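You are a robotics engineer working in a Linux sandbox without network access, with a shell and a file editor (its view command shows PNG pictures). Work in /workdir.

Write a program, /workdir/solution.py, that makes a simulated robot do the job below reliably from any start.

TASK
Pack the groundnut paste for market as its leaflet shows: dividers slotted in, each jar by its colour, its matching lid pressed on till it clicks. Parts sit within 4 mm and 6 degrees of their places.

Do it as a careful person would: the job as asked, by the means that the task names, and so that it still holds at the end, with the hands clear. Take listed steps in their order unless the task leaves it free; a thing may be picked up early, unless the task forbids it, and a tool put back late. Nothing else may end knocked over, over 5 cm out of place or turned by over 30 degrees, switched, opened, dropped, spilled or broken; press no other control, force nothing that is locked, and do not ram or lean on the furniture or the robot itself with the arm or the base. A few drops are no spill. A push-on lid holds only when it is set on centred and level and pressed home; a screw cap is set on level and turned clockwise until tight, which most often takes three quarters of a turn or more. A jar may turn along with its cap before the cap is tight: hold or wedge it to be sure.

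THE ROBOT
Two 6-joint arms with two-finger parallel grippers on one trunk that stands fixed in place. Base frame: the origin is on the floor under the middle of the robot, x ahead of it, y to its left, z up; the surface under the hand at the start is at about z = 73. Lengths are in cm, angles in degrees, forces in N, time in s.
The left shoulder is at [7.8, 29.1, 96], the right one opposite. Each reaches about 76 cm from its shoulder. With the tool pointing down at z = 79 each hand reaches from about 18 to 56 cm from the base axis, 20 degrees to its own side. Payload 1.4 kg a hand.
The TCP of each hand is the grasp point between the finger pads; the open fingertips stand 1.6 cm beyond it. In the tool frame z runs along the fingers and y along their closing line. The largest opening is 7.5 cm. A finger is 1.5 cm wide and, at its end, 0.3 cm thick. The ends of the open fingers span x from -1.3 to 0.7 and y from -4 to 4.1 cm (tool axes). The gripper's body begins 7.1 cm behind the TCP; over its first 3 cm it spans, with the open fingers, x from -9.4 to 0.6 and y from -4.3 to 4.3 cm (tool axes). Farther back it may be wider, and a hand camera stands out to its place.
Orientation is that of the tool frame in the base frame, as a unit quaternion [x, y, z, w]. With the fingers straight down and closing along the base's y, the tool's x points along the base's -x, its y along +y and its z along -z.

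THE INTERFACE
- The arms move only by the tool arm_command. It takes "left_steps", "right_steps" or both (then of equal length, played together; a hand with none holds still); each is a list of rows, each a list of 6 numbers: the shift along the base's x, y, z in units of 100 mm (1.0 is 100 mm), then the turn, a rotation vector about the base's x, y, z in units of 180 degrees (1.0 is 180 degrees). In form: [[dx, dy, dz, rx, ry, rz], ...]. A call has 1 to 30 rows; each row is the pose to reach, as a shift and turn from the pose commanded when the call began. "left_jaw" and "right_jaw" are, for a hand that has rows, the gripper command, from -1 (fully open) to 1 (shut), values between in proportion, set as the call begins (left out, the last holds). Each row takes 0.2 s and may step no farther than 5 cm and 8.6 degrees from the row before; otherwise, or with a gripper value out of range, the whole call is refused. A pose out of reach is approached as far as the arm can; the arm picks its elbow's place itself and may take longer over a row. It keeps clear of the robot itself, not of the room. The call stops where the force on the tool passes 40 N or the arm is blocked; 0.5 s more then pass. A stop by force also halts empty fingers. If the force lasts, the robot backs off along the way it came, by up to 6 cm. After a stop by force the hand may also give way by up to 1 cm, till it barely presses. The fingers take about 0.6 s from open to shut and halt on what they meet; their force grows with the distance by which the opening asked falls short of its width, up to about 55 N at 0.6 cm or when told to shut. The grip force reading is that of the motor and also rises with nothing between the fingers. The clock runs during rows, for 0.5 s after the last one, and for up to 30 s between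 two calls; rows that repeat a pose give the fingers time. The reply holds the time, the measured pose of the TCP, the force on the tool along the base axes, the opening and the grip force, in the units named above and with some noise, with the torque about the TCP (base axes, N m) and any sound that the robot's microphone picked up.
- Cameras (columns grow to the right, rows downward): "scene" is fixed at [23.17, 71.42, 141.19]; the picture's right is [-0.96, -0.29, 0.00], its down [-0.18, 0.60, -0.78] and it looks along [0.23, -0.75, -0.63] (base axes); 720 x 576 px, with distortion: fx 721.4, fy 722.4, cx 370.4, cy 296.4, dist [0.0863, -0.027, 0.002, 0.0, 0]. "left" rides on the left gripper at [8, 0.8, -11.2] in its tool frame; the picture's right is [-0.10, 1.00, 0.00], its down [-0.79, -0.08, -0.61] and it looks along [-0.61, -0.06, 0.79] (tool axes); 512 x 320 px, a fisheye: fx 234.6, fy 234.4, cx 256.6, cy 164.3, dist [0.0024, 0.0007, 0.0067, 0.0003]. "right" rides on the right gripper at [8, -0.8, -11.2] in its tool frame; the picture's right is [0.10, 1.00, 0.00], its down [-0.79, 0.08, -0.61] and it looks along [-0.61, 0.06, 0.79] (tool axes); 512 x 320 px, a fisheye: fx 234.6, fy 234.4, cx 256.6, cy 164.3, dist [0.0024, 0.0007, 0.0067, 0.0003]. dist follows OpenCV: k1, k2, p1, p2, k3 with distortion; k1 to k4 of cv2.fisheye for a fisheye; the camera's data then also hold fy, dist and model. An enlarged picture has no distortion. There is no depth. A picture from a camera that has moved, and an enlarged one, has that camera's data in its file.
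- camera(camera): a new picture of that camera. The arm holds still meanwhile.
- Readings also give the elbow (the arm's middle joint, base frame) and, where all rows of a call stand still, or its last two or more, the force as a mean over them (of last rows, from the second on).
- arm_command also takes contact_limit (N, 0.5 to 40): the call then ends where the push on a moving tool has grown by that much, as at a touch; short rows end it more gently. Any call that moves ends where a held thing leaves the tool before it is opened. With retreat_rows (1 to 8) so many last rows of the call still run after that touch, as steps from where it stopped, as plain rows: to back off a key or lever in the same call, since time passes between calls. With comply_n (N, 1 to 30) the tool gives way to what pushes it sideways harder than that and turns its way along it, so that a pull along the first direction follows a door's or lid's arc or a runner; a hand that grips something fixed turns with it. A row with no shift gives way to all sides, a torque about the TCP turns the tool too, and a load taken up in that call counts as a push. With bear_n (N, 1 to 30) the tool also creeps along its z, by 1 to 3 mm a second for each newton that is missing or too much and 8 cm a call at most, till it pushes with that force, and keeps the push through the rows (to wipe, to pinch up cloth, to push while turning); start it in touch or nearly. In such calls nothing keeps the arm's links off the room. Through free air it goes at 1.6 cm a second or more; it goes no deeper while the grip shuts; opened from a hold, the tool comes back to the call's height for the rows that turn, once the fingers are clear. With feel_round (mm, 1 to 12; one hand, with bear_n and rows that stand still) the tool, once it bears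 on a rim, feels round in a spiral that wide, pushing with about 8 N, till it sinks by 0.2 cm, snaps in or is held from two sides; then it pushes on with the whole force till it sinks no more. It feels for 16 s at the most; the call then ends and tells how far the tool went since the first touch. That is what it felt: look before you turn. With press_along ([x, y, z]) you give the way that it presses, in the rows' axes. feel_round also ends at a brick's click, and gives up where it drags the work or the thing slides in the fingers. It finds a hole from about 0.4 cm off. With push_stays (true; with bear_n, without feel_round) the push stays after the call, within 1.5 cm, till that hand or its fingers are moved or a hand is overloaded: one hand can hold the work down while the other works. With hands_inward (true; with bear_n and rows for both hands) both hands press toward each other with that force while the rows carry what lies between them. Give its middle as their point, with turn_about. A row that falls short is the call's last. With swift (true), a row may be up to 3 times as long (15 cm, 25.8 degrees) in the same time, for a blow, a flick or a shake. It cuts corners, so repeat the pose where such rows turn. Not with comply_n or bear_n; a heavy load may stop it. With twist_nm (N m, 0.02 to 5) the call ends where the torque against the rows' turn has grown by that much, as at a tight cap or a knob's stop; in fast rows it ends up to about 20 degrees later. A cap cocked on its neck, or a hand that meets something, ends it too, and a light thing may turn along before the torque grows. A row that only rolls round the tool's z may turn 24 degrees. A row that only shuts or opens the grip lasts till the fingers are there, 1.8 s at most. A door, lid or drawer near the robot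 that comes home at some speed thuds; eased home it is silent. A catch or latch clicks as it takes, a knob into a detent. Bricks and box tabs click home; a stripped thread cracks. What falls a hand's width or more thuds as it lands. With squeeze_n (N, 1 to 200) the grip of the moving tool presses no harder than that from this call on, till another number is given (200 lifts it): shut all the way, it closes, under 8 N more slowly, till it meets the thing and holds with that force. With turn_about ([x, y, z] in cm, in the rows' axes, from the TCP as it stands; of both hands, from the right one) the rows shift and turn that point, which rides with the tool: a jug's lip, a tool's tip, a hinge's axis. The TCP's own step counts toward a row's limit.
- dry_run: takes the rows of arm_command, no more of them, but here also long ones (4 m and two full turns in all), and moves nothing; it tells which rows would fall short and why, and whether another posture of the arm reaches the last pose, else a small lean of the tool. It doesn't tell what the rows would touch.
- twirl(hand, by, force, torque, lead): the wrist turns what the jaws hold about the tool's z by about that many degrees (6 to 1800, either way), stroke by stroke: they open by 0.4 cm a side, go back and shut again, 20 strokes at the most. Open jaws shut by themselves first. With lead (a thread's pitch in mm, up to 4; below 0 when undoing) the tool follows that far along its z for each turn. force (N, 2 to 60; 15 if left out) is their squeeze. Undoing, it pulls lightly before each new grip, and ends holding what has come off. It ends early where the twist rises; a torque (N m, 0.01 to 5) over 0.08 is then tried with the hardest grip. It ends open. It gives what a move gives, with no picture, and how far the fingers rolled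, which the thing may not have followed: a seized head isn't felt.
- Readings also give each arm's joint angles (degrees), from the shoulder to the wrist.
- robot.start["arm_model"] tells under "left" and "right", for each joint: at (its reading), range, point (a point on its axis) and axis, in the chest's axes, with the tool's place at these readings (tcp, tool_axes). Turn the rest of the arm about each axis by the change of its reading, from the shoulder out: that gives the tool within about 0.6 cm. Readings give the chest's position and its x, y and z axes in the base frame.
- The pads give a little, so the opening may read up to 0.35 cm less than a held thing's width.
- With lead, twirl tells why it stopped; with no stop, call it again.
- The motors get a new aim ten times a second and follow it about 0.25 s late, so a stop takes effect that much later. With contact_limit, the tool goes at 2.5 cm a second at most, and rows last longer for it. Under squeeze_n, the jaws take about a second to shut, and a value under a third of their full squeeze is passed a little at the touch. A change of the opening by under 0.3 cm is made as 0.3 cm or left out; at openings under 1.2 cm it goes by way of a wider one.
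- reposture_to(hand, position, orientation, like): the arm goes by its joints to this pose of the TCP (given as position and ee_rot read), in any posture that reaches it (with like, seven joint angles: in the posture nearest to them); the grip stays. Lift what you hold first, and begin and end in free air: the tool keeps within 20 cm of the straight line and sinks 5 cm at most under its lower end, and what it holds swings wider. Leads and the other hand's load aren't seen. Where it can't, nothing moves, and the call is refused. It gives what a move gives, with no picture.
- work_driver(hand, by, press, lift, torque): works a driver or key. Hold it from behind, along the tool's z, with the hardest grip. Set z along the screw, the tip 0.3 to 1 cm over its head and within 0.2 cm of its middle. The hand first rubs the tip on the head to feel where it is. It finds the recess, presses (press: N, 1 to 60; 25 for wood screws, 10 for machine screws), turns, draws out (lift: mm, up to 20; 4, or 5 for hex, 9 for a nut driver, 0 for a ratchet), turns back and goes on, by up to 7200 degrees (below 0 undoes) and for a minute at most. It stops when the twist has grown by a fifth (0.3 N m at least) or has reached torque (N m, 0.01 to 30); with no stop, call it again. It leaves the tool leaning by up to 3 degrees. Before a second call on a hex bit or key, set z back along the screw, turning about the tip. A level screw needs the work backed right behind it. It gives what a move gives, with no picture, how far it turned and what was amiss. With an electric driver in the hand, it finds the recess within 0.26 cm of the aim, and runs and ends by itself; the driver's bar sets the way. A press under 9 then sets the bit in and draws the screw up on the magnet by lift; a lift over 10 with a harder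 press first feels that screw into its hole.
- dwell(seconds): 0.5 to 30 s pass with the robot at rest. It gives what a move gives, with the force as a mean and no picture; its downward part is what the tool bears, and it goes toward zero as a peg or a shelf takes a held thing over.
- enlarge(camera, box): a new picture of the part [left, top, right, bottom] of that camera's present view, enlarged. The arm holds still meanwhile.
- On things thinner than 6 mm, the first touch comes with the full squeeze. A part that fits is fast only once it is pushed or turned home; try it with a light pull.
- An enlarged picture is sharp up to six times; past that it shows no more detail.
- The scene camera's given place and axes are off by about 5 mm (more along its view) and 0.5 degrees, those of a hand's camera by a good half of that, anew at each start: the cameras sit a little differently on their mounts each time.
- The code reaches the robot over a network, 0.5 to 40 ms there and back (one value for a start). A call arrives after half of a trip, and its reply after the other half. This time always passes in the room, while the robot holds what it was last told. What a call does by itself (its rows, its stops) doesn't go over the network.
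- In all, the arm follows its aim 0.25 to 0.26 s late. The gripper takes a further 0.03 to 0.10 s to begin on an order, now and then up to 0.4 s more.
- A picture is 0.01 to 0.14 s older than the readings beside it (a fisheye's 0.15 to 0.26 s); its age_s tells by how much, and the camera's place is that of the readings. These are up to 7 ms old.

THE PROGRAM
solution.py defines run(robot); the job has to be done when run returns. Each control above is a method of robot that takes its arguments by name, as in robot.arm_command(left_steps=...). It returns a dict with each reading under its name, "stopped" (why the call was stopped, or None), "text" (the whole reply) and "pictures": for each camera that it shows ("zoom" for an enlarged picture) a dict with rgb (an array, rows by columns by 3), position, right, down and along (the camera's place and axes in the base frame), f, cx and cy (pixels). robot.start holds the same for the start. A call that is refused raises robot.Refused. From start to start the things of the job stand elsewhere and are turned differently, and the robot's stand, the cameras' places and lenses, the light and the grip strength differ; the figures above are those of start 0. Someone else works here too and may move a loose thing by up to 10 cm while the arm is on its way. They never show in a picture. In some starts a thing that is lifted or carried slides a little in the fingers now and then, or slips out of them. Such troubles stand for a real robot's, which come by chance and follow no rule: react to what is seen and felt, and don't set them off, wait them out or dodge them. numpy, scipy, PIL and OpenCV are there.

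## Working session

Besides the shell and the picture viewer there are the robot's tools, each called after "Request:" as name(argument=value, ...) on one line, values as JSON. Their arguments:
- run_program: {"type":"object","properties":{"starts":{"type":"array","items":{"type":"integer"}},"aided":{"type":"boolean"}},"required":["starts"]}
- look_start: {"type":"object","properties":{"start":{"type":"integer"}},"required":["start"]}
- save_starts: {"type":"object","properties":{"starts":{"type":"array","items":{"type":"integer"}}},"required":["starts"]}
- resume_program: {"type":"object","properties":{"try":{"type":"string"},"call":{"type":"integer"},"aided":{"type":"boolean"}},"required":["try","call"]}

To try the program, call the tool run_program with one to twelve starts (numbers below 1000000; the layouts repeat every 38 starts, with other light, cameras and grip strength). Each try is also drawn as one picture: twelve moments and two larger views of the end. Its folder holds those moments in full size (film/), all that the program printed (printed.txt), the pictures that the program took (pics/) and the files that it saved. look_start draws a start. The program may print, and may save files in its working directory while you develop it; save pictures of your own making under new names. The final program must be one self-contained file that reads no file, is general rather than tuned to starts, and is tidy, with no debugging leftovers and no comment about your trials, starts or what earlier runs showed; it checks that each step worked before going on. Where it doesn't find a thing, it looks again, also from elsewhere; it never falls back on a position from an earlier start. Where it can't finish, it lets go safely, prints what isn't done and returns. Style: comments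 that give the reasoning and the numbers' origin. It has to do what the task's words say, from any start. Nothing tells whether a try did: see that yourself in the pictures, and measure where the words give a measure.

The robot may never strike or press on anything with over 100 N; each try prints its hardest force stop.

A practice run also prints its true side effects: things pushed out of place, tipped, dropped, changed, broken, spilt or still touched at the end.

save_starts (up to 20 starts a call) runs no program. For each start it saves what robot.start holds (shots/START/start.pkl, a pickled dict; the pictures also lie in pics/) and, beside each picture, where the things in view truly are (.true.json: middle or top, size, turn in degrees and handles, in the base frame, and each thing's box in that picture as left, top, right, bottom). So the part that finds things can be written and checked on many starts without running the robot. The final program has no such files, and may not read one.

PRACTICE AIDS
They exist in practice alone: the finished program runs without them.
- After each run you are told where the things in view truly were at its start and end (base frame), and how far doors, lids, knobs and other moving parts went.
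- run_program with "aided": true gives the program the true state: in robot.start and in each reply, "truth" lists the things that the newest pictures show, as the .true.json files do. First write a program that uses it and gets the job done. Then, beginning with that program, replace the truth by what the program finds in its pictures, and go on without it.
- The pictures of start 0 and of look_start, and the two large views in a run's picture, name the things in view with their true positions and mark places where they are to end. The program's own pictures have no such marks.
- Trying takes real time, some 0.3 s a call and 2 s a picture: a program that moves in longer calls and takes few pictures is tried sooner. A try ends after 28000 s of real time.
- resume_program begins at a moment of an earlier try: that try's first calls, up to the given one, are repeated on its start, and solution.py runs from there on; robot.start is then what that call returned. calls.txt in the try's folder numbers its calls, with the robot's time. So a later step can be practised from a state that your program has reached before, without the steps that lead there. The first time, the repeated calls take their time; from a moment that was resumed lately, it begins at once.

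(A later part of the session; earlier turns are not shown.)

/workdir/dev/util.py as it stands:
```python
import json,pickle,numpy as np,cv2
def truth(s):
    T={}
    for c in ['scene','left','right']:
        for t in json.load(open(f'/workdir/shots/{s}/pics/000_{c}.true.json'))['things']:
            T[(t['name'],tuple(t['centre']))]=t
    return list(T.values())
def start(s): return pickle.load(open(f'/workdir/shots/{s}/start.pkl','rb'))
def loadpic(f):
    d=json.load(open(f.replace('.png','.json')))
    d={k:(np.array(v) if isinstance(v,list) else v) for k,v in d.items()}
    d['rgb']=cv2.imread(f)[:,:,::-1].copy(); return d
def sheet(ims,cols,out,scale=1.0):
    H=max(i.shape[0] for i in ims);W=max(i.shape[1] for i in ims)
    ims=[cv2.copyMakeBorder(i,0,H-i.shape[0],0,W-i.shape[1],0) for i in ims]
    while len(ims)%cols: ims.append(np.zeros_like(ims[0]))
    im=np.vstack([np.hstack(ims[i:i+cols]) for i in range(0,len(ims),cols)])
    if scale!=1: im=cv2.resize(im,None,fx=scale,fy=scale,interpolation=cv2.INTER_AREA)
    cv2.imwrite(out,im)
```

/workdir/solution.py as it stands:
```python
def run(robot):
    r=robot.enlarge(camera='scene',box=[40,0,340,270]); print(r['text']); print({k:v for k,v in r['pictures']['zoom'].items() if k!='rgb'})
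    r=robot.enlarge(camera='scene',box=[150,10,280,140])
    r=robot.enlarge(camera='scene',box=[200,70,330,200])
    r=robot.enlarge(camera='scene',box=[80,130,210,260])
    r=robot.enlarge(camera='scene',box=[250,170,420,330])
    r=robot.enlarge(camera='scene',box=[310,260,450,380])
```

```bash
cd /workdir/dev; cat > ex_base.py <<'E'
import numpy as np, cv2, pickle
from scipy.spatial.transform import Rotation as Ro
np.set_printoptions(precision=2,suppress=True,linewidth=170)
D=np.radians
def frame(psi,th):
    h=np.array([np.cos(D(psi)),np.sin(D(psi)),0]);Z=np.array([0,0,1.])
    z=h*np.sin(D(th))-Z*np.cos(D(th));x=-h*np.cos(D(th))-Z*np.sin(D(th))
    return np.c_[x,np.cross(z,x),z]
class A:
    def __init__(s,robot,h): s.r=robot;s.h=h;s.up(robot.start)
    def up(s,r):
        s.last=r;s.p=np.array(r[s.h+'_position']);s.R=Ro.from_quat(r[s.h+'_ee_rot']).as_matrix();s.F=np.array(r[s.h+'_wrist_force']);s.op=r[s.h+'_opening'];return r
    def step(s,d,w=(0,0,0),n=None,hold=1,jaw=None,v=2.5,**k):
        d=np.array(d,float);w=np.array(w,float)
        n=n or int(min(28,max(1,np.ceil(max(np.linalg.norm(d)/v,np.linalg.norm(w)/7)))))
        rows=[[float(x) for x in np.r_[d/10,w/180]*min(1,(i+1)/n)] for i in range(n+hold)]
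        k[s.h+'_steps']=rows
        if jaw is not None:k[s.h+'_jaw']=jaw
        return s.up(s.r.arm_command(**k))
    def err(s,p,R): return np.array(p)-s.p,np.degrees(Ro.from_matrix(R@s.R.T).as_rotvec())
    def go(s,p,R,it=1,pr=False,**k):
        for i in range(it):
            r=s.step(*s.err(p,R),**k)
            if pr: print('  go',i,*s.err(p,R),s.F,r['stopped'],r['clock'])
        return r
def things(r,n): return [t for t in r['truth']['things'] if n in t['name']] if isinstance(r['truth'],dict) else [t for t in r['truth'] if n in t['name']]
E
cat > e1.py <<'E'
def run(robot):
    print(str(robot.start['truth'])[:300])
    L=A(robot,'left');R=A(robot,'right')
    r=R.go([28,-35,97],frame(0,0),it=1,pr=True)
    print(r['text']); print(r.keys(), r['pictures'].keys())
    L.go([48,5,88],frame(-30,15),it=4,pr=True)
    robot.camera(camera='left');robot.camera(camera='scene')
    robot.enlarge(camera='left',box=[156,60,356,185])
    L.go([50,10,83],frame(-90,10),it=4,pr=True)
    robot.camera(camera='left');robot.camera(camera='scene')
    robot.enlarge(camera='left',box=[156,60,356,185])
    for ax in range(3):
        for d in [.1]*5+[-.1]*8:
            p=L.p.copy();R0=L.R.copy();v=np.zeros(3);v[ax]=d;L.step(v);print(ax,d,L.p-p,np.degrees(Ro.from_matrix(L.R@R0.T).as_rotvec()),L.F)
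    for ax in range(3):
        for d in [.5]*4+[-.5]*6:
            p=L.p.copy();R0=L.R.copy();v=np.zeros(3);v[ax]=d;L.step([0,0,0],v);print('r',ax,d,L.p-p,np.degrees(Ro.from_matrix(L.R@R0.T).as_rotvec()),L.F)
    L.step([0,0,0],jaw=1,hold=4)
    robot.camera(camera='left')
    robot.enlarge(camera='left',box=[156,100,356,225])
    print(L.last['text'])
E
cat ex_base.py e1.py > ../solution.py
```

```text
(no output)
```

Request:
run_program(starts=[0], aided=true)

```text
start 0: the program ran to its end; ended at 80 s after 87 calls; force stops 0; side effects: none; picture: runs/004_start0/film.png
truly, at the start (base frame, cm): market crate middle [51.3, 2.2, 75.3], turned -89.0 degrees; long divider middle [37.0, 2.7, 75.6], turned -72.0 degrees; short divider middle [29.0, 0.0, 75.6], turned -72.0 degrees; short divider middle [33.0, 1.4, 75.6], turned -72.0 degrees; smooth paste jar middle [61.7, 19.0, 76.1], turned -107.0 degrees; smooth paste jar middle [51.1, 30.3, 76.1], turned 172.0 degrees; smooth paste jar middle [37.3, 16.7, 76.1], turned -86.0 degrees; crunchy paste jar middle [63.3, 27.7, 76.1], turned 46.0 degrees; crunchy paste jar middle [51.9, 17.4, 76.1], turned -91.0 degrees; crunchy paste jar middle [39.0, 26.3, 76.1], turned -55.0 degrees; jar lid middle [61.2, -25.3, 73.8], turned 93.0 degrees; jar lid middle [53.5, -14.3, 73.8], turned -56.0 degrees; jar lid middle [38.3, -29.6, 73.8], turned -174.0 degrees; jar lid middle [63.3, -14.6, 73.8], turned 36.0 degrees; jar lid middle [46.6, -25.4, 73.8], turned 96.0 degrees; jar lid middle [36.2, -14.7, 73.8], turned -122.0 degrees
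truly, at the end (base frame, cm): market crate middle [51.3, 2.2, 75.3], turned -89.0 degrees; long divider middle [37.0, 2.7, 75.6], turned -72.0 degrees; short divider middle [29.0, 0.0, 75.6], turned -72.0 degrees; short divider middle [33.0, 1.4, 75.6], turned -72.0 degrees; smooth paste jar middle [61.7, 19.0, 76.1], turned -107.0 degrees; smooth paste jar middle [51.1, 30.3, 76.1], turned 172.0 degrees; smooth paste jar middle [37.3, 16.7, 76.1], turned -86.0 degrees; crunchy paste jar middle [63.3, 27.7, 76.1], turned 46.0 degrees; crunchy paste jar middle [51.9, 17.4, 76.1], turned -91.0 degrees; crunchy paste jar middle [39.0, 26.3, 76.1], turned -55.0 degrees; jar lid middle [61.2, -25.3, 73.8], turned 93.0 degrees; jar lid middle [53.5, -14.3, 73.8], turned -56.0 degrees; jar lid middle [38.3, -29.6, 73.8], turned -174.0 degrees; jar lid middle [63.3, -14.6, 73.8], turned 36.0 degrees; jar lid middle [46.6, -25.4, 73.8], turned 96.0 degrees; jar lid middle [36.2, -14.7, 73.8], turned -122.0 degrees
1 -0.01  0.01] [0.   0.02 0.32] [-5.7  3.9 -0.9]
r 0 -0.5 [ 0.01  0.   -0.01] [-0.08  0.07 -0.17] [-5.9  2.5 -1.5]
r 0 -0.5 [0.03 0.06 0.01] [-0.08 -0.07  0.17] [ 1.4 -0.9  1. ]
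r 0 -0.5 [-0.07 -0.01 -0.14] [-0.33  0.17  0.07] [ 6.1 -3.   1.5]
r 0 -0.5 [ 0.01 -0.06 -0.03] [-0.32  0.16 -0.01] [ 4.7 -2.8 -0.1]
r 0 -0.5 [-0.1  -0.03 -0.15] [-0.33  0.17  0.07] [ 8.2 -4.   0.9]
r 1 0.5 [-0.08 -0.08 -0.16] [-0.32  0.16 -0.01] [-4.3  1.1 -0.5]
r 1 0.5 [-0.03  0.    0.05] [-0.07  0.09  0.07] [-7.3  3.6 -1.7]
r 1 0.5 [ 0.12 -0.15  0.5 ] [-0.33  0.15 -0.09] [-9.5  3.8 -1.5]
r 1 0.5 [ 0.07 -0.12  0.34] [-0.24  0.24 -0.02] [-12.4   3.7  -1. ]
r 1 -0.5 [-0.01  0.01 -0.01] [ 0.08  0.08 -0.01] [ 2.1 -1.2  1.6]
r 1 -0.5 [-0.11  0.09 -0.41] [0.08 0.1  0.15] [ 4.9 -2.8  1.3]
r 1 -0.5 [-0.24  0.12 -0.62] [ 0.08  0.24 -0.02] [ 6.2 -3.1  0.4]
r 1 -0.5 [ 0.14 -0.06  0.02] [-0.08 -0.24  0.02] [ 6.9 -3.4  0.3]
r 1 -0.5 [-0.31  0.12 -0.74] [ 0.24  0.24 -0.03] [11.1 -5.4 -0.6]
r 1 -0.5 [ 0.06 -0.08 -0.19] [-0.16 -0.5  -0.11] [10.7 -5.3 -1. ]
r 2 0.5 [0.03 0.07 0.  ] [0.   0.01 0.16] [10.9 -5.1 -1.4]
r 2 0.5 [ 0.03 -0.06  0.05] [-0.15 -0.13  0.34] [ 9.9 -4.9 -1. ]
r 2 0.5 [-0.02  0.04  0.05] [ 0.09 -0.05  0.33] [11.4 -5.1 -1.6]
r 2 0.5 [-0.02  0.01  0.01] [0.16 0.03 0.24] [ 7.6 -3.8 -1.2]
r 2 -0.5 [0.   0.   0.01] [0. 0. 0.] [ 7.3 -3.4 -1.5]
r 2 -0.5 [0.02 0.01 0.  ] [0. 0. 0.] [ 7.4 -3.4 -1.3]
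r 2 -0.5 [-0.01 -0.02  0.01] [-0.16 -0.01 -0.08] [10.1 -5.1 -1.6]
r 2 -0.5 [ 0.01 -0.02  0.  ] [ 0.07 -0.12 -0.48] [ 0.7 -0.3 -3. ]
r 2 -0.5 [ 0.03 -0.01  0.02] [-0.09 -0.13 -0.48] [ 9.5 -4.2 -1.7]
r 2 -0.5 [ 0.01  0.05 -0.02] [ 0.15  0.12 -0.5 ] [ 0.  -0.9 -2.8]
clock: 79.8
left_position: [49.11, 9.86, 80.66]
left_ee_rot: [0.706, 0.702, -0.078, 0.051]
left_wrist_force: [0.6, -0.5, -2.0]
left_mean force: [1.29, -0.88, -2.14]
left_ft_torque: [-0.08, -0.07, 0.06]
left_opening: 0.0
left_gripper_force: 42.0
left_joint angles: [26.1, 55.7, 0.0, 61.0, 60.7, 79.6, -63.9]
left_elbow: [27.39, 19.51, 110.89]
right_position: [28.11, -35.16, 96.83]
right_ee_rot: [0.002, 1.0, -0.004, -0.003]
right_wrist_force: [1.6, -0.2, -0.3]
right_mean force: [1.86, -0.04, -0.03]
right_ft_torque: [-0.08, -0.06, -0.05]
right_opening: 7.5
right_gripper_force: 0.1
right_joint angles: [-10.7, -0.2, 0.0, 107.5, 72.9, 90.5, -10.5]
right_elbow: [7.91, -30.41, 122.39]
left joints allow a turn about the tool's z of: [50.0, -190.0]
chest position: [0.0, 0.0, 96.01]
chest axes: [[1.0, 0.0, 0.0], [0.0, 1.0, 0.0], [0.0, 0.0, 1.0]]
```

```bash
cd /workdir; cut -c1-330 runs/004_start0/printed.txt | grep -v '^left_\|^right_\|^chest' | head -62; cd dev; python3 - <<'E'
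from util import *
import glob
fs=sorted(glob.glob('../runs/004_start0/pics/*.png'))[3:];print(fs)
sheet([cv2.imread(f) for f in fs],4,'v/a.png')
E
```

```text
[{'name': 'market crate', 'centre': [51.3, 2.2, 75.3], 'size': [21.4, 14.8, 4.6], 'yaw': -89.0, 'tilt': 0, 'foot_top_z': [73.0, 77.6]}, {'name': 'long divider', 'centre': [37.0, 2.7, 75.6], 'size': [20.0, 0.6, 3.6], 'yaw': -72.0, 'tilt': 0, 'foot_top_z': [73.8, 77.4]}, {'name': 'short divider', 'cen
  go 0 [-0.28  0.14  0.22] [ 0.57 -0.34  0.69] [ 4.2 -0.8  0.8] None 2.7
clock: 2.7
right joints allow a turn about the tool's z of: [140.0, -110.0]
dict_keys(['stopped', 'text', 'clock', 'left_position', 'left_ee_rot', 'left_wrist_force', 'left_ft_torque', 'left_opening', 'left_gripper_force', 'left_joint angles', 'left_elbow', 'right_position', 'right_ee_rot', 'right_wrist_force', 'right_ft_torque', 'right_opening', 'right_gripper_force', 'right_joint angles', 'right_elbow
  go 0 [ 0.27 -0.56 -0.42] [-0.11 -0.13 -1.03] [-10.2   7.4  -2.2] None 5.6
  go 1 [-0.32  0.11 -0.11] [0.03 0.46 0.04] [-11.3   7.2  -1.8] None 6.5
  go 2 [-0.29  0.16 -0.13] [0.22 0.3  0.07] [-0.7  0.9  1.6] None 7.4
  go 3 [-0.06  0.05  0.13] [-0.03 -0.11  0.18] [ 3.9 -2.7  2.1] None 8.3
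  go 0 [-0.12  0.64 -0.65] [-0.18  1.86 -0.08] [-2.6  1.3  1.5] None 10.9
  go 1 [ 0.04 -0.11 -0.03] [0.07 0.2  0.47] [-6.2  2.4  1.2] None 11.9
  go 2 [ 0.25 -0.17  0.26] [-0.18 -0.53  0.45] [-7.   2.7  0.7] None 12.8
  go 3 [ 0.12 -0.11  0.35] [-0.34 -0.69  0.47] [-1.9  0.7  1.2] None 13.8
0 0.1 [ 0.    0.   -0.01] [0. 0. 0.] [-8.4  4.1 -0.4]
0 0.1 [0.09 0.   0.07] [-0.08 -0.08  0.01] [-11.6   4.9  -0.8]
0 0.1 [ 0.13 -0.05 -0.05] [-0.08 -0.08  0.01] [-11.9   5.   -1.1]
0 0.1 [ 0.12 -0.05  0.07] [0. 0. 0.] [-12.6   5.1  -1.3]
0 0.1 [ 0.14 -0.07  0.01] [0. 0. 0.] [-12.1   4.8  -1. ]
0 -0.1 [0.   0.   0.01] [0. 0. 0.] [-5.2  1.3  1.5]
0 -0.1 [ 0.    0.01 -0.01] [-0.   -0.16  0.01] [-2.7  0.2  0.3]
0 -0.1 [-0.01  0.    0.  ] [ 0.    0.16 -0.01] [ 2.5 -0.9  2.1]
0 -0.1 [-0.32  0.16 -0.31] [0.33 0.5  0.12] [ 4.5 -1.8  0.9]
0 -0.1 [-0.06  0.04 -0.07] [ 0.01  0.15 -0.09] [ 5.7 -2.4  1.8]
0 -0.1 [-0.16  0.05 -0.17] [0.16 0.33 0.05] [ 5.8 -2.4  2.2]
0 -0.1 [-0.13  0.03 -0.19] [ 0.16  0.16 -0.02] [ 6.9 -3.2  1.3]
0 -0.1 [-0.17  0.05 -0.27] [ 0.08  0.24 -0.02] [ 7.5 -3.6  1.4]
1 0.1 [-0.12  0.09 -0.14] [ 0.08  0.24 -0.02] [ 8.2 -3.5  0.1]
1 0.1 [-0.02  0.07 -0.01] [0.01 0.17 0.07] [ 8.8 -4.1  0.4]
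1 0.1 [-0.14  0.08 -0.21] [0.08 0.09 0.07] [10.1 -4.1 -0.2]
1 0.1 [-0.06  0.07 -0.08] [ 0.17  0.15 -0.1 ] [ 8.8 -4.8  0.3]
1 0.1 [0.01 0.01 0.  ] [0. 0. 0.] [ 8.7 -4.6 -1.1]
1 -0.1 [0.   0.01 0.01] [0. 0. 0.] [ 8.9 -4.9 -1.1]
1 -0.1 [-0.01  0.    0.  ] [0. 0. 0.] [ 9.2 -4.7 -1.1]
1 -0.1 [-0.01 -0.01  0.  ] [0. 0. 0.] [ 6.6 -2.7 -0.4]
1 -0.1 [ 0.   -0.03  0.  ] [0. 0. 0.] [ 3.5 -2.5 -1.4]
1 -0.1 [-0.02 -0.06  0.  ] [0. 0. 0.] [ 1.7 -0.9 -1.6]
1 -0.1 [-0.01 -0.03  0.  ] [0. 0. 0.] [-5.2  2.6 -2.9]
1 -0.1 [-0.04 -0.1   0.02] [-0.16  0.    0.  ] [-5.   2.3 -2.2]
1 -0.1 [-0.01 -0.04  0.01] [0. 0. 0.] [-4.4  2.9 -1.6]
2 0.1 [ 0.08 -0.05  0.09] [-0.   -0.15  0.09] [-4.6  2.7 -1.6]
2 0.1 [ 0.12 -0.07  0.12] [-0.16 -0.17 -0.06] [-6.4  2.2 -2.3]
2 0.1 [ 0.1  -0.03  0.09] [-0.   -0.16  0.01] [-5.6  3.5 -1.9]
2 0.1 [0.01 0.   0.02] [0. 0. 0.] [-2.6  2.1 -2.4]
2 0.1 [-0.08  0.05  0.  ] [ 0.    0.16 -0.01] [-3.1  2.1 -2.2]
2 -0.1 [ 0.05 -0.03  0.05] [-0.08 -0.08  0.01] [-5.2  2.6 -2. ]
2 -0.1 [-0.01 -0.01  0.02] [ 0.08 -0.08  0.  ] [-0.7  0.7 -2. ]
2 -0.1 [ 0.01 -0.01  0.01] [0. 0. 0.] [-0.2  0.8 -2.1]
2 -0.1 [ 0.   -0.01  0.  ] [0. 0. 0.] [-0.3  0.  -0.9]
2 -0.1 [0.01 0.   0.  ] [-0.16  0.    0.  ] [ 0.   0.8 -1. ]
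2 -0.1 [ 0.   -0.01  0.  ] [0. 0. 0.] [-0.2 -0.5 -0.5]
2 -0.1 [0. 0. 0.] [0. 0. 0.] [0.9 0.  0.1]
2 -0.1 [ 0.   -0.01  0.  ] [0. 0. 0.] [ 1.5 -0.5  0. ]
r 0 0.5 [-0.02 -0.01 -0.01] [0.16 0.01 0.08] [-5.   2.7 -1.4]
r 0 0.5 [-0.01  0.    0.01] [ 0.09 -0.06  0.33] [-1.2  1.3 -0.7]
r 0 0.5 [ 0.05 -0.07  0.05] [ 0.16 -0.17 -0.15] [-7.5  4.9 -1.7]
r 0 0.5 [ 0.14 -0.1   0.26] [ 0.24 -0.42 -0.22] [-9.1  5.  -0.7]
r 0 -0.5 [-0.01 -0.01  0.01] [0.   0.02 0.32] [-5.7  3.9 -0.9]
r 0 -0.5 [ 0.01  0.   -0.01] [-0.08  0.07 -0.17] [-5.9  2.5 -1.5]
r 0 -0.5 [0.03 0.06 0.01] [-0.08 -0.07  0.17] [ 1.4 -0.9  1. ]
r 0 -0.5 [-0.07 -0.01 -0.14] [-0.33  0.17  0.07] [ 6.1 -3.   1.5]
r 0 -0.5 [ 0.01 -0.06 -0.03] [-0.32  0.16 -0.01] [ 4.7 -2.8 -0.1]
r 0 -0.5 [-0.1  -0.03 -0.15] [-0.33  0.17  0.07] [ 8.2 -4.   0.9]
['../runs/004_start0/pics/007_left.png', '../runs/004_start0/pics/008_scene.png', '../runs/004_start0/pics/009_zoom.png', '../runs/004_start0/pics/015_left.png', '../runs/004_start0/pics/016_scene.png', '../runs/004_start0/pics/017_zoom.png', '../runs/004_start0/pics/099_left.png', '../runs/004_start0/pics/100_zoom.png']
```

View /workdir/dev/v/a.png

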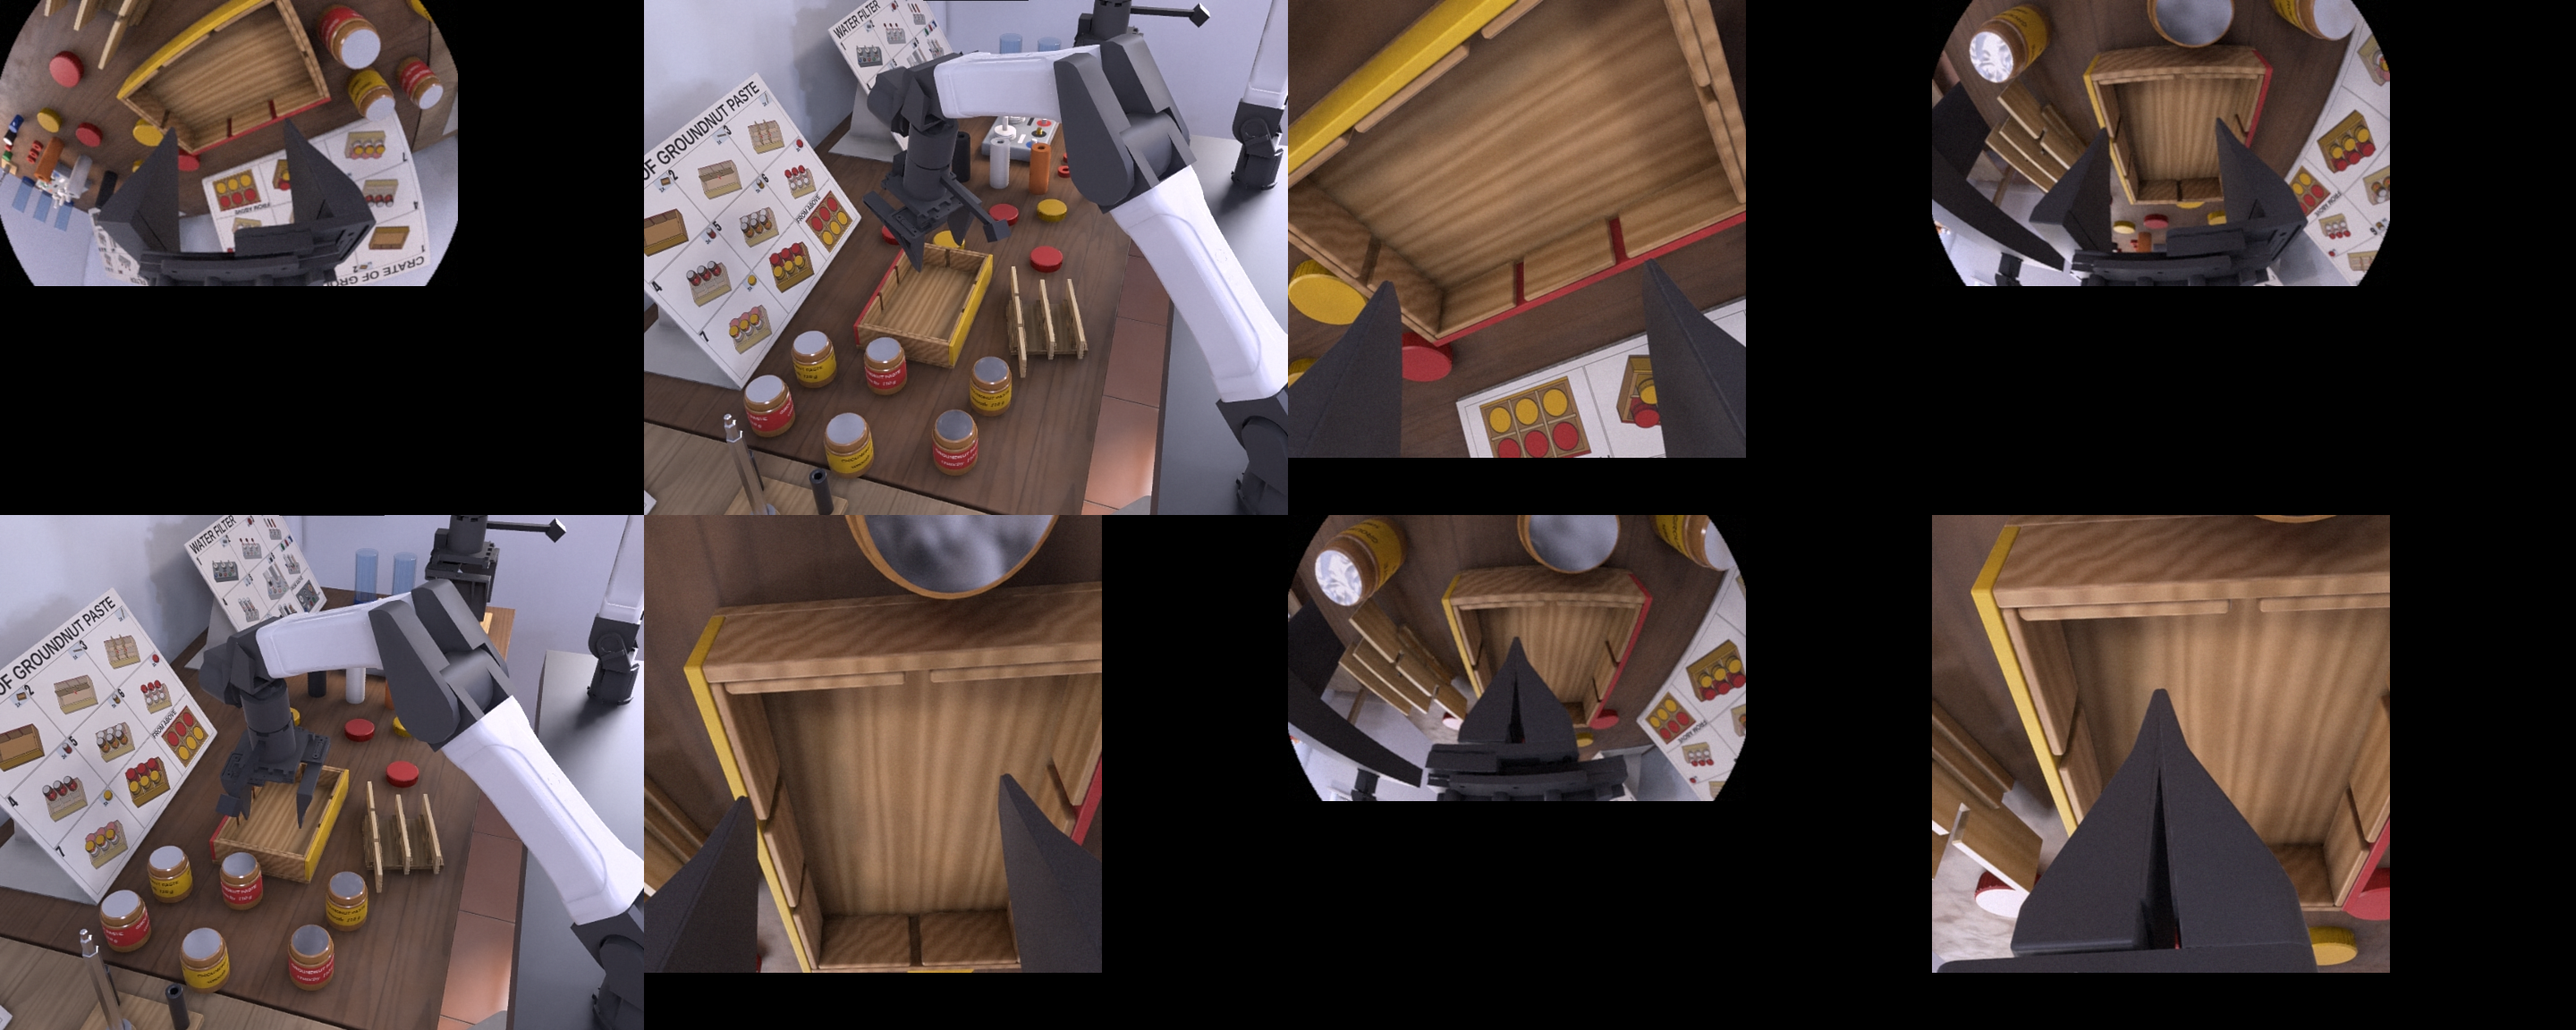

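```bash
cd /workdir/dev; cat > ex_kin.py <<'E'
def rz(a): return Ro.from_euler('z',a,degrees=True).as_matrix()
def ry(a): return Ro.from_euler('y',a,degrees=True).as_matrix()
def rx(a): return Ro.from_euler('x',a,degrees=True).as_matrix()
DOWN=np.diag([-1.,1,-1])
def fk(side,q):
    az,a,b,c,sw,ro=q
    r=2+26.4*np.sin(D(a))+25.22*np.cos(D(103.76-a-b))+7.4*np.sin(D(180-a-b-c))
    h=26.4*np.cos(D(a))+25.22*np.sin(D(103.76-a-b))-7.4*np.cos(D(180-a-b-c))
    R=rz(az)@ry(a+b+c-180)@rx(sw)@rz(ro)@DOWN
    return np.array([6,30.*side,96])+rz(az)@[r,0,h]+R@[4.4,0,16.63],R
def ik(side,p,R):
    P5=p-R@[4.4,0,16.63]-[6,30.*side,96]
    az=np.degrees(np.arctan2(P5[1],P5[0]))
    ph,sw,ro=Ro.from_matrix(rz(-az)@R@DOWN).as_euler('YXZ',degrees=True);ph=-ph
    r=np.hypot(*P5[:2])-7.4*np.sin(D(ph))-2;h=P5[2]+7.4*np.cos(D(ph));d=min(np.hypot(r,h),51.61)
    a=90-np.degrees(np.arccos((26.4**2+d*d-25.22**2)/(2*26.4*d))+np.arctan2(h,r));b=193.76-np.degrees(np.arccos((26.4**2+25.22**2-d*d)/(2*26.4*25.22)))
    return np.array([az,a,b,180-ph-a-b,sw,ro])
class B(A):
    def __init__(s,robot,h):
        s.side=1 if h=='left' else -1
        super().__init__(robot,h);s.cp=s.p.copy();s.cR=s.R.copy()
    def up(s,r):
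        super().up(r);j=r[s.h+'_joint angles'];s.q=np.array([-s.side*j[0],j[1],j[3],j[4],s.side*(j[5]-90),s.side*j[6]]);return r
    def rows(s,poses,jaw=None,**k):
        k[s.h+'_steps']=[[float(x) for x in np.r_[(p-s.cp)/10,Ro.from_matrix(R@s.cR.T).as_rotvec()/np.pi]] for p,R in poses]
        if jaw is not None:k[s.h+'_jaw']=jaw
        r=s.up(s.r.arm_command(**k));s.cp,s.cR=poses[-1];return r
    def to(s,p,R,hold=1,v=2.5,**k):
        p=np.array(p,float);d=p-s.cp;w=Ro.from_matrix(R@s.cR.T).as_rotvec()
        n=int(min(28,max(1,np.ceil(max(np.linalg.norm(d)/v,np.linalg.norm(w)/D(7))))))
        return s.rows([(s.cp+d*t,Ro.from_rotvec(w*t).as_matrix()@s.cR) for t in np.minimum(1,np.arange(1,n+hold+1)/n)],**k)
    def qc(s): return ik(s.side,s.cp,s.cR)
E
cat > e2.py <<'E'
def run(robot):
    L=B(robot,'left');R=B(robot,'right')
    print(L.q,ik(1,L.p,L.R),fk(1,L.q)[0],L.p,R.q,ik(-1,R.p,R.R))
    R.to([28,-35,97],frame(0,0))
    L.to([52,5,88],frame(-30,25))
    log=[]
    def rec(tag): log.append((tag,L.qc(),L.q.copy(),ik(1,L.p,L.R),L.F.copy(),L.last['clock'],np.array(L.last['left_ft_torque'])))
    rec('a')
    for i in range(4): L.up(robot.dwell(seconds=1));rec('dwell')
    q0=L.qc()
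    for j in range(6):
        for v in list(np.arange(.4,3.3,.4))+list(np.arange(2.8,-3.3,-.4))+list(np.arange(-2.8,.1,.4)):
            q=q0.copy();q[j]+=v;L.to(*fk(1,q),hold=0);rec(j)
    for i in range(4): L.up(robot.dwell(seconds=1));rec('dwell')
    pickle.dump(log,open('log.pkl','wb'))
E
cat ex_base.py ex_kin.py e2.py > ../solution.py
```

```text
(no output)
```

Request:
run_program(starts=[0])

```text
start 0: the program ran to its end; ended at 159 s after 202 calls; force stops 0; side effects: none; picture: runs/005_start0/film.png
truly, at the start (base frame, cm): market crate middle [51.3, 2.2, 75.3], turned -89.0 degrees; long divider middle [37.0, 2.7, 75.6], turned -72.0 degrees; short divider middle [29.0, 0.0, 75.6], turned -72.0 degrees; short divider middle [33.0, 1.4, 75.6], turned -72.0 degrees; smooth paste jar middle [61.7, 19.0, 76.1], turned -107.0 degrees; smooth paste jar middle [51.1, 30.3, 76.1], turned 172.0 degrees; smooth paste jar middle [37.3, 16.7, 76.1], turned -86.0 degrees; crunchy paste jar middle [63.3, 27.7, 76.1], turned 46.0 degrees; crunchy paste jar middle [51.9, 17.4, 76.1], turned -91.0 degrees; crunchy paste jar middle [39.0, 26.3, 76.1], turned -55.0 degrees; jar lid middle [61.2, -25.3, 73.8], turned 93.0 degrees; jar lid middle [53.5, -14.3, 73.8], turned -56.0 degrees; jar lid middle [38.3, -29.6, 73.8], turned -174.0 degrees; jar lid middle [63.3, -14.6, 73.8], turned 36.0 degrees; jar lid middle [46.6, -25.4, 73.8], turned 96.0 degrees; jar lid middle [36.2, -14.7, 73.8], turned -122.0 degrees
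truly, at the end (base frame, cm): market crate middle [51.3, 2.2, 75.3], turned -89.0 degrees; long divider middle [37.0, 2.7, 75.6], turned -72.0 degrees; short divider middle [29.0, 0.0, 75.6], turned -72.0 degrees; short divider middle [33.0, 1.4, 75.6], turned -72.0 degrees; smooth paste jar middle [61.7, 19.0, 76.1], turned -107.0 degrees; smooth paste jar middle [51.1, 30.3, 76.1], turned 172.0 degrees; smooth paste jar middle [37.3, 16.7, 76.1], turned -86.0 degrees; crunchy paste jar middle [63.3, 27.7, 76.1], turned 46.0 degrees; crunchy paste jar middle [51.9, 17.4, 76.1], turned -91.0 degrees; crunchy paste jar middle [39.0, 26.3, 76.1], turned -55.0 degrees; jar lid middle [61.2, -25.3, 73.8], turned 93.0 degrees; jar lid middle [53.5, -14.3, 73.8], turned -56.0 degrees; jar lid middle [38.3, -29.6, 73.8], turned -174.0 degrees; jar lid middle [63.3, -14.6, 73.8], turned 36.0 degrees; jar lid middle [46.6, -25.4, 73.8], turned 96.0 degrees; jar lid middle [36.2, -14.7, 73.8], turned -122.0 degrees
[-27.3   8.9  93.4  77.6   0.3  26.7] [-27.28   8.94  93.39  77.57   0.31  26.83] [29.49 15.75 98.68] [29.51 15.74 98.66] [ 31.9  16.6  91.3  72.    0.1 -31.1] [ 31.87  16.51  91.4   71.94   0.04 -31.19]
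```

```bash
cd /workdir/dev; cat >> util.py <<'E'
def plot(series,size=(520,380),title='',eq=False):
    """series: list of (x,y,colour,line?)"""
    W,H=size;im=np.full((H,W,3),255,np.uint8)
    X=np.concatenate([np.asarray(s[0],float) for s in series]);Y=np.concatenate([np.asarray(s[1],float) for s in series])
    x0,x1,y0,y1=X.min(),X.max()+1e-9,Y.min(),Y.max()+1e-9
    f=lambda x,y:(int(45+(x-x0)/(x1-x0)*(W-60)),int(H-25-(y-y0)/(y1-y0)*(H-50)))
    for t in np.linspace(0,1,5):
        x=x0+t*(x1-x0);y=y0+t*(y1-y0)
        cv2.line(im,f(x,y0),f(x,y1),(225,)*3);cv2.line(im,f(x0,y),f(x1,y),(225,)*3)
        cv2.putText(im,'%.2f'%x,(f(x,y0)[0]-18,H-8),0,.4,(0,0,0));cv2.putText(im,'%.2f'%y,(0,f(x0,y)[1]),0,.4,(0,0,0))
    for s in series:
        P=[f(a,b) for a,b in zip(s[0],s[1])]
        if len(s)<4 or s[3]: cv2.polylines(im,[np.array(P)],False,s[2],1,16)
        for p in P: cv2.circle(im,p,2,s[2],-1)
    cv2.putText(im,title,(50,15),0,.5,(0,0,0));return im
E
python3 - <<'E'
from util import *
np.set_printoptions(precision=2,suppress=True,linewidth=170)
log=pickle.load(open('../runs/005_start0/log.pkl','rb'))
for l in log[:5]+log[-5:]: print(l[0],l[2]-l[1],l[3]-l[1],l[4])
ims=[]
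cols=[(255,0,0),(0,150,0),(0,0,255),(200,150,0),(200,0,200),(0,150,200)]
for j in range(6):
    L=[l for l in log if l[0]==j];ims.append(plot([([l[1][j]-log[0][1][j] for l in L],[l[2][j]-log[0][1][j] for l in L],cols[j])],title=f'j{j}'))
for j in range(6):
    ims.append(plot([(np.arange(len(log)),[l[2][j]-l[1][j] for l in log],cols[j])],title=f'err j{j}'))
sheet(ims,3,'v/a.png')
E
```

```text
a [ 0.13 -1.65  1.91  0.43  0.76  0.72] [ 0.14 -1.58  1.88  0.37  0.83  0.78] [-9.3  5.9 -1.7]
dwell [ 0.13 -1.55  1.91  0.33  0.66  0.62] [ 0.17 -1.53  1.78  0.38  0.65  0.53] [-9.4  5.3 -1.8]
dwell [ 0.13 -1.55  1.81  0.33  0.66  0.62] [ 0.17 -1.47  1.65  0.45  0.65  0.53] [-10.    4.6  -0.9]
dwell [ 0.13 -1.55  1.81  0.33  0.66  0.62] [ 0.18 -1.45  1.57  0.51  0.65  0.53] [-9.7  4.7 -1.2]
dwell [ 0.13 -1.55  1.81  0.33  0.66  0.62] [ 0.16 -1.54  1.75  0.31  0.68  0.53] [-8.4  5.2 -0.8]
5 [-0.07 -0.45 -0.09  0.03 -0.34 -0.88] [-0.05 -0.47 -0.   -0.14 -0.26 -0.81] [-1.1  1.2  0.6]
dwell [ 0.03 -0.45 -0.09  0.03 -0.34 -0.78] [-0.03 -0.32 -0.29  0.11 -0.3  -0.82] [-3.2  1.4 -0.1]
dwell [ 0.03 -0.45 -0.19  0.03 -0.34 -0.78] [-0.03 -0.32 -0.29  0.11 -0.3  -0.82] [-4.3  2.   0.3]
dwell [ 0.03 -0.45 -0.19  0.03 -0.34 -0.78] [-0.03 -0.32 -0.27  0.09 -0.3  -0.82] [-3.6  1.7 -0.3]
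dwell [ 0.03 -0.35 -0.19  0.03 -0.34 -0.78] [-0.03 -0.33 -0.26  0.08 -0.27 -0.71] [-2.8  1.1  0.2]
```

View /workdir/dev/v/a.png

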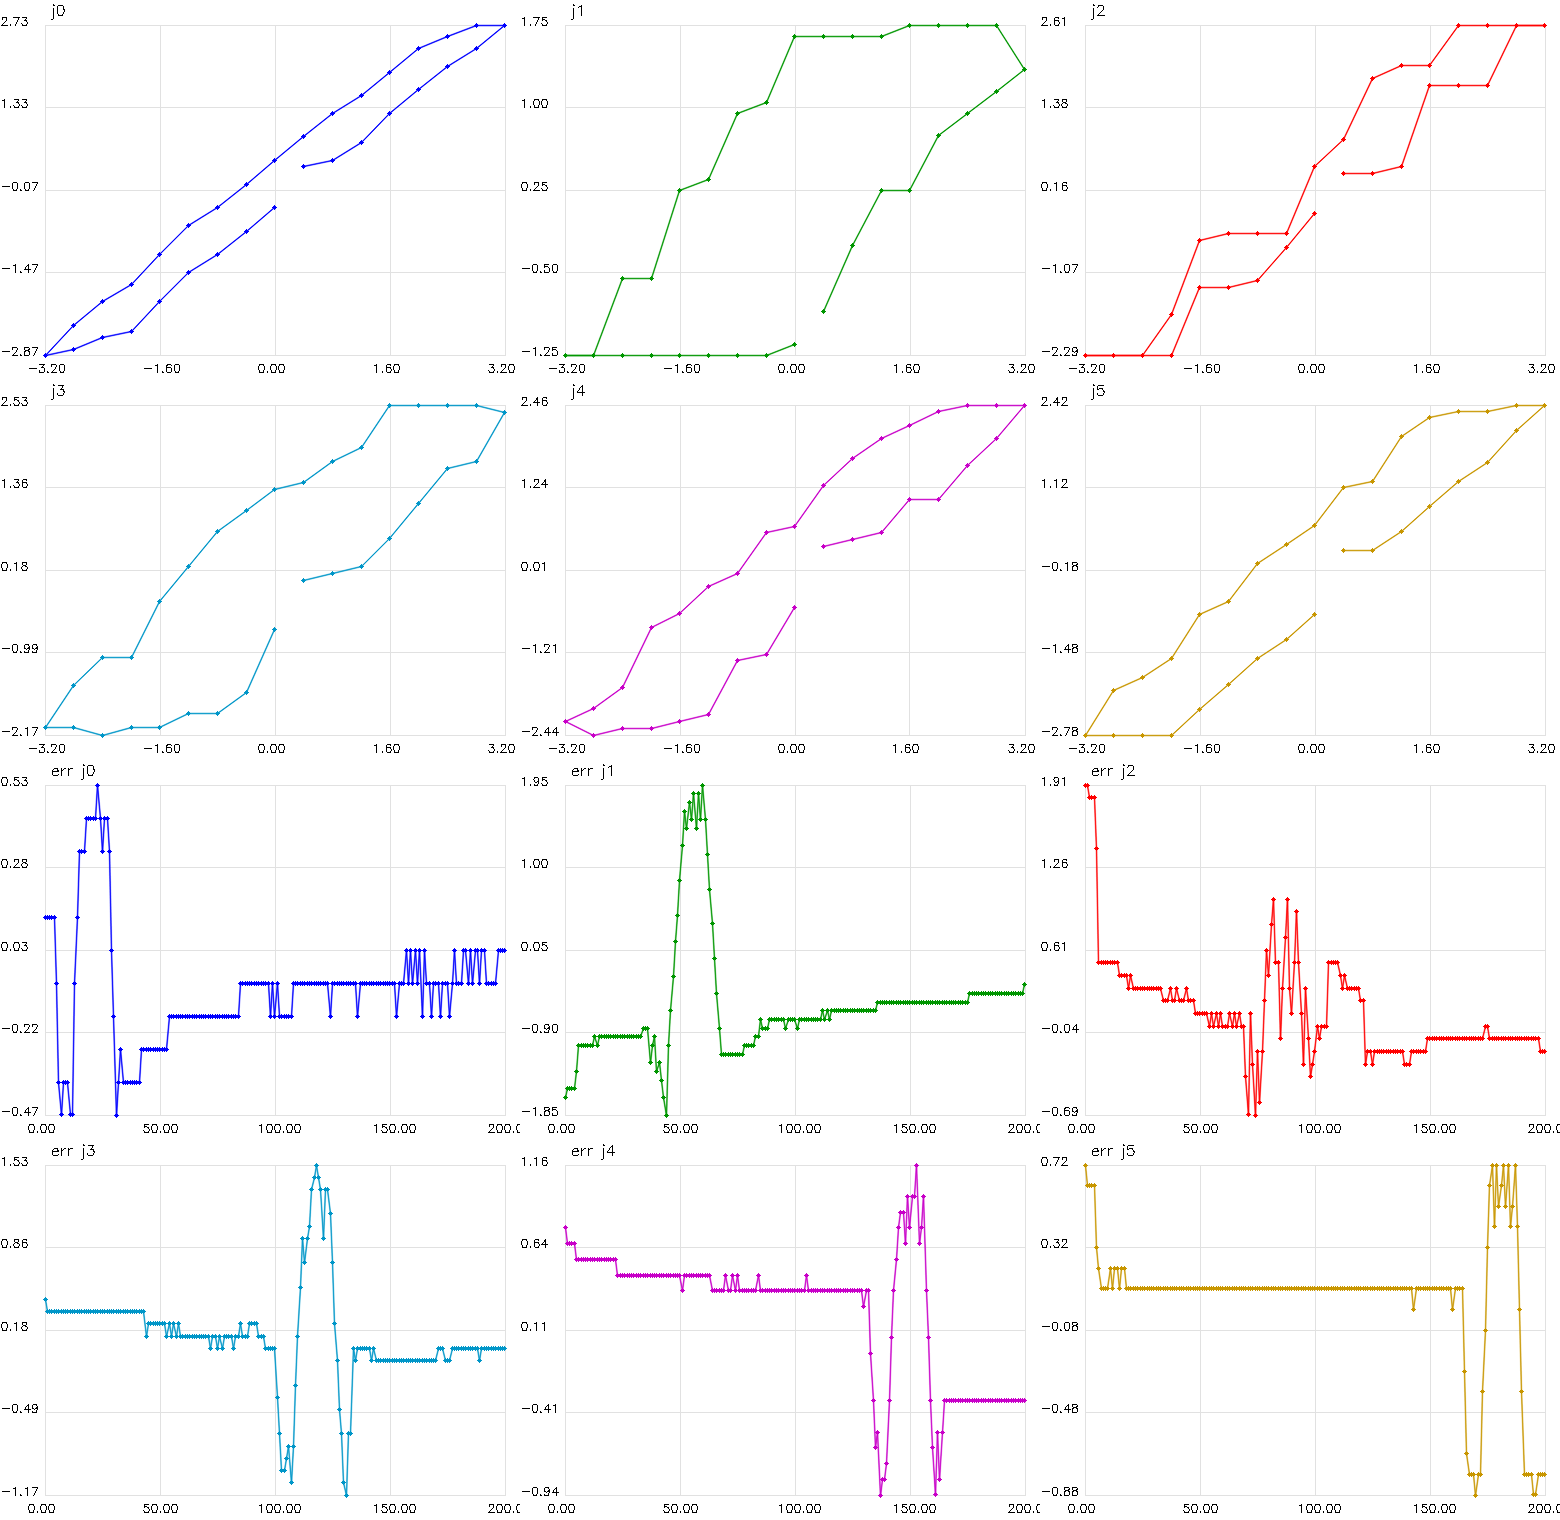

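```bash
cd /workdir/dev; cat > e3.py <<'E'
def run(robot):
    L=B(robot,'left');R=B(robot,'right')
    R.to([28,-35,97],frame(0,0))
    rng=np.random.default_rng(0)
    DB=np.array([.45,1.7,1.2,1.3,.9,.75])
    L.to([52,5,88],frame(-30,25))
    qb=L.qc()
    log=[]
    for name,amp,n,half in [('none',0,0,1),('1.5x8',1.5,8,1),('2.5x8',2.5,8,1),('1.5x16',1.5,16,1),('2.5x16',2.5,16,1),('1.5x16h2',1.5,16,2),('2x28',2,28,1),('1.5x28h2',1.5,28,2)]:
        E=[];P=[]
        for k in range(8):
            q=qb+rng.uniform(-3,3,6)
            L.to(*fk(1,q))
            if n:
                qs=[q+DB*amp*(1-i/n)*(-1)**(i//half) for i in range(n)]+[q]
                L.rows([fk(1,x) for x in qs])
            E.append(L.q-q);P.append(L.p-L.cp)
        print(name,'mean',np.mean(E,0),'sd',np.std(E,0),'pos mean',np.mean(P,0),'sd',np.std(P,0))
E
cat ex_base.py ex_kin.py e3.py > ../solution.py
```

```text
(no output)
```

Request:
run_program(starts=[0,3])

```text
start 0: the program crashed; ended at 17 s after 12 calls; force stops 0; side effects: none; picture: runs/006_start0/film.png
truly, at the start (base frame, cm): market crate middle [51.3, 2.2, 75.3], turned -89.0 degrees; long divider middle [37.0, 2.7, 75.6], turned -72.0 degrees; short divider middle [29.0, 0.0, 75.6], turned -72.0 degrees; short divider middle [33.0, 1.4, 75.6], turned -72.0 degrees; smooth paste jar middle [61.7, 19.0, 76.1], turned -107.0 degrees; smooth paste jar middle [51.1, 30.3, 76.1], turned 172.0 degrees; smooth paste jar middle [37.3, 16.7, 76.1], turned -86.0 degrees; crunchy paste jar middle [63.3, 27.7, 76.1], turned 46.0 degrees; crunchy paste jar middle [51.9, 17.4, 76.1], turned -91.0 degrees; crunchy paste jar middle [39.0, 26.3, 76.1], turned -55.0 degrees; jar lid middle [61.2, -25.3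, 73.8], turned 93.0 degrees; jar lid middle [53.5, -14.3, 73.8], turned -56.0 degrees; jar lid middle [38.3, -29.6, 73.8], turned -174.0 degrees; jar lid middle [63.3, -14.6, 73.8], turned 36.0 degrees; jar lid middle [46.6, -25.4, 73.8], turned 96.0 degrees; jar lid middle [36.2, -14.7, 73.8], turned -122.0 degrees
truly, at the end (base frame, cm): market crate middle [51.3, 2.2, 75.3], turned -89.0 degrees; long divider middle [37.0, 2.7, 75.6], turned -72.0 degrees; short divider middle [29.0, 0.0, 75.6], turned -72.0 degrees; short divider middle [33.0, 1.4, 75.6], turned -72.0 degrees; smooth paste jar middle [61.7, 19.0, 76.1], turned -107.0 degrees; smooth paste jar middle [51.1, 30.3, 76.1], turned 172.0 degrees; smooth paste jar middle [37.3, 16.7, 76.1], turned -86.0 degrees; crunchy paste jar middle [63.3, 27.7, 76.1], turned 46.0 degrees; crunchy paste jar middle [51.9, 17.4, 76.1], turned -91.0 degrees; crunchy paste jar middle [39.0, 26.3, 76.1], turned -55.0 degrees; jar lid middle [61.2, -25.3, 73.8], turned 93.0 degrees; jar lid middle [53.5, -14.3, 73.8], turned -56.0 degrees; jar lid middle [38.3, -29.6, 73.8], turned -174.0 degrees; jar lid middle [46.6, -25.4, 73.8], turned 96.0 degrees; jar lid middle [36.2, -14.7, 73.8], turned -122.0 degrees; divider rack middle [33.0, 1.4, 73.9], turned -72.0 degrees
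none mean [-0.12 -0.04  0.03  0.32  0.05 -0.21] sd [0.26 1.09 0.72 0.77 0.57 0.57] pos mean [-0.13 -0.03 -0.03] sd [0.45 0.39 1.07]
Traceback (most recent call last):
  File "solution.py", line 74, in run
    L.rows([fk(1,x) for x in qs])
    ~~~~~~^^^^^^^^^^^^^^^^^^^^^^^
  File "solution.py", line 53, in rows
    r=s.up(s.r.arm_command(**k));s.cp,s.cR=poses[-1];return r
           ~~~~~~~~~~~~~~~^^^^^
Refused: row 2 steps farther than a row can; nothing moved

start 3: the program crashed; ended at 16 s after 12 calls; force stops 0; side effects: none; picture: runs/006_start3/film.png
truly, at the start (base frame, cm): market crate middle [48.6, 1.6, 75.3], turned -93.0 degrees; long divider middle [31.2, 0.1, 75.6], turned -58.0 degrees; short divider middle [24.1, -4.2, 75.6], turned -58.0 degrees; short divider middle [27.7, -2.0, 75.6], turned -58.0 degrees; smooth paste jar middle [62.5, 20.9, 76.1], turned 156.0 degrees; smooth paste jar middle [44.5, 26.9, 76.1], turned -85.0 degrees; smooth paste jar middle [30.3, 20.0, 76.1], turned -36.0 degrees; crunchy paste jar middle [53.5, 26.9, 76.1], turned -110.0 degrees; crunchy paste jar middle [48.4, 18.4, 76.1], turned 114.0 degrees; crunchy paste jar middle [36.6, 28.5, 76.1], turned -174.0 degrees; jar lid middle [55.2, -29.3, 73.8], turned 49.0 degrees; jar lid middle [44.3, -14.3, 73.8], turned 5.0 degrees; jar lid middle [32.5, -27.5, 73.8], turned -172.0 degrees; jar lid middle [53.1, -16.4, 73.8], turned 11.0 degrees; jar lid middle [45.0, -26.7, 73.8], turned -15.0 degrees; jar lid middle [31.6, -15.8, 73.8], turned 16.0 degrees
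truly, at the end (base frame, cm): market crate middle [48.6, 1.6, 75.3], turned -93.0 degrees; long divider middle [31.2, 0.1, 75.6], turned -58.0 degrees; short divider middle [24.1, -4.2, 75.6], turned -58.0 degrees; short divider middle [27.7, -2.0, 75.6], turned -58.0 degrees; smooth paste jar middle [62.5, 20.9, 76.1], turned 156.0 degrees; smooth paste jar middle [44.5, 26.9, 76.1], turned -85.0 degrees; smooth paste jar middle [30.3, 20.0, 76.1], turned -36.0 degrees; crunchy paste jar middle [53.5, 26.9, 76.1], turned -110.0 degrees; crunchy paste jar middle [48.4, 18.4, 76.1], turned 114.0 degrees; crunchy paste jar middle [36.6, 28.5, 76.1], turned -174.0 degrees; jar lid middle [55.2, -29.3, 73.8], turned 49.0 degrees; jar lid middle [44.3, -14.3, 73.8], turned 5.0 degrees; jar lid middle [32.5, -27.5, 73.8], turned -172.0 degrees; jar lid middle [53.1, -16.4, 73.8], turned 11.0 degrees; jar lid middle [45.0, -26.7, 73.8], turned -15.0 degrees; jar lid middle [31.6, -15.8, 73.8], turned 16.0 degrees
none mean [-0.07 -0.01  0.18  0.11  0.11 -0.21] sd [0.23 1.06 0.91 0.56 0.5  0.52] pos mean [-0.1   0.01 -0.13] sd [0.49 0.36 1.07]
Traceback (most recent call last):
  File "solution.py", line 74, in run
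    L.rows([fk(1,x) for x in qs])
    ~~~~~~^^^^^^^^^^^^^^^^^^^^^^^
  File "solution.py", line 53, in rows
    r=s.up(s.r.arm_command(**k));s.cp,s.cR=poses[-1];return r
           ~~~~~~~~~~~~~~~^^^^^
Refused: row 2 steps farther than a row can; nothing moved
```

```bash
cd /workdir/dev; sed -i 's/DB=np.array(\[.45,1.7,1.2,1.3,.9,.75\])/DB=np.array([.45,1.7,-1.7,-1.2,-.9,.75])/' e3.py; cat ex_base.py ex_kin.py e3.py > ../solution.py
```

```text
(no output)
```

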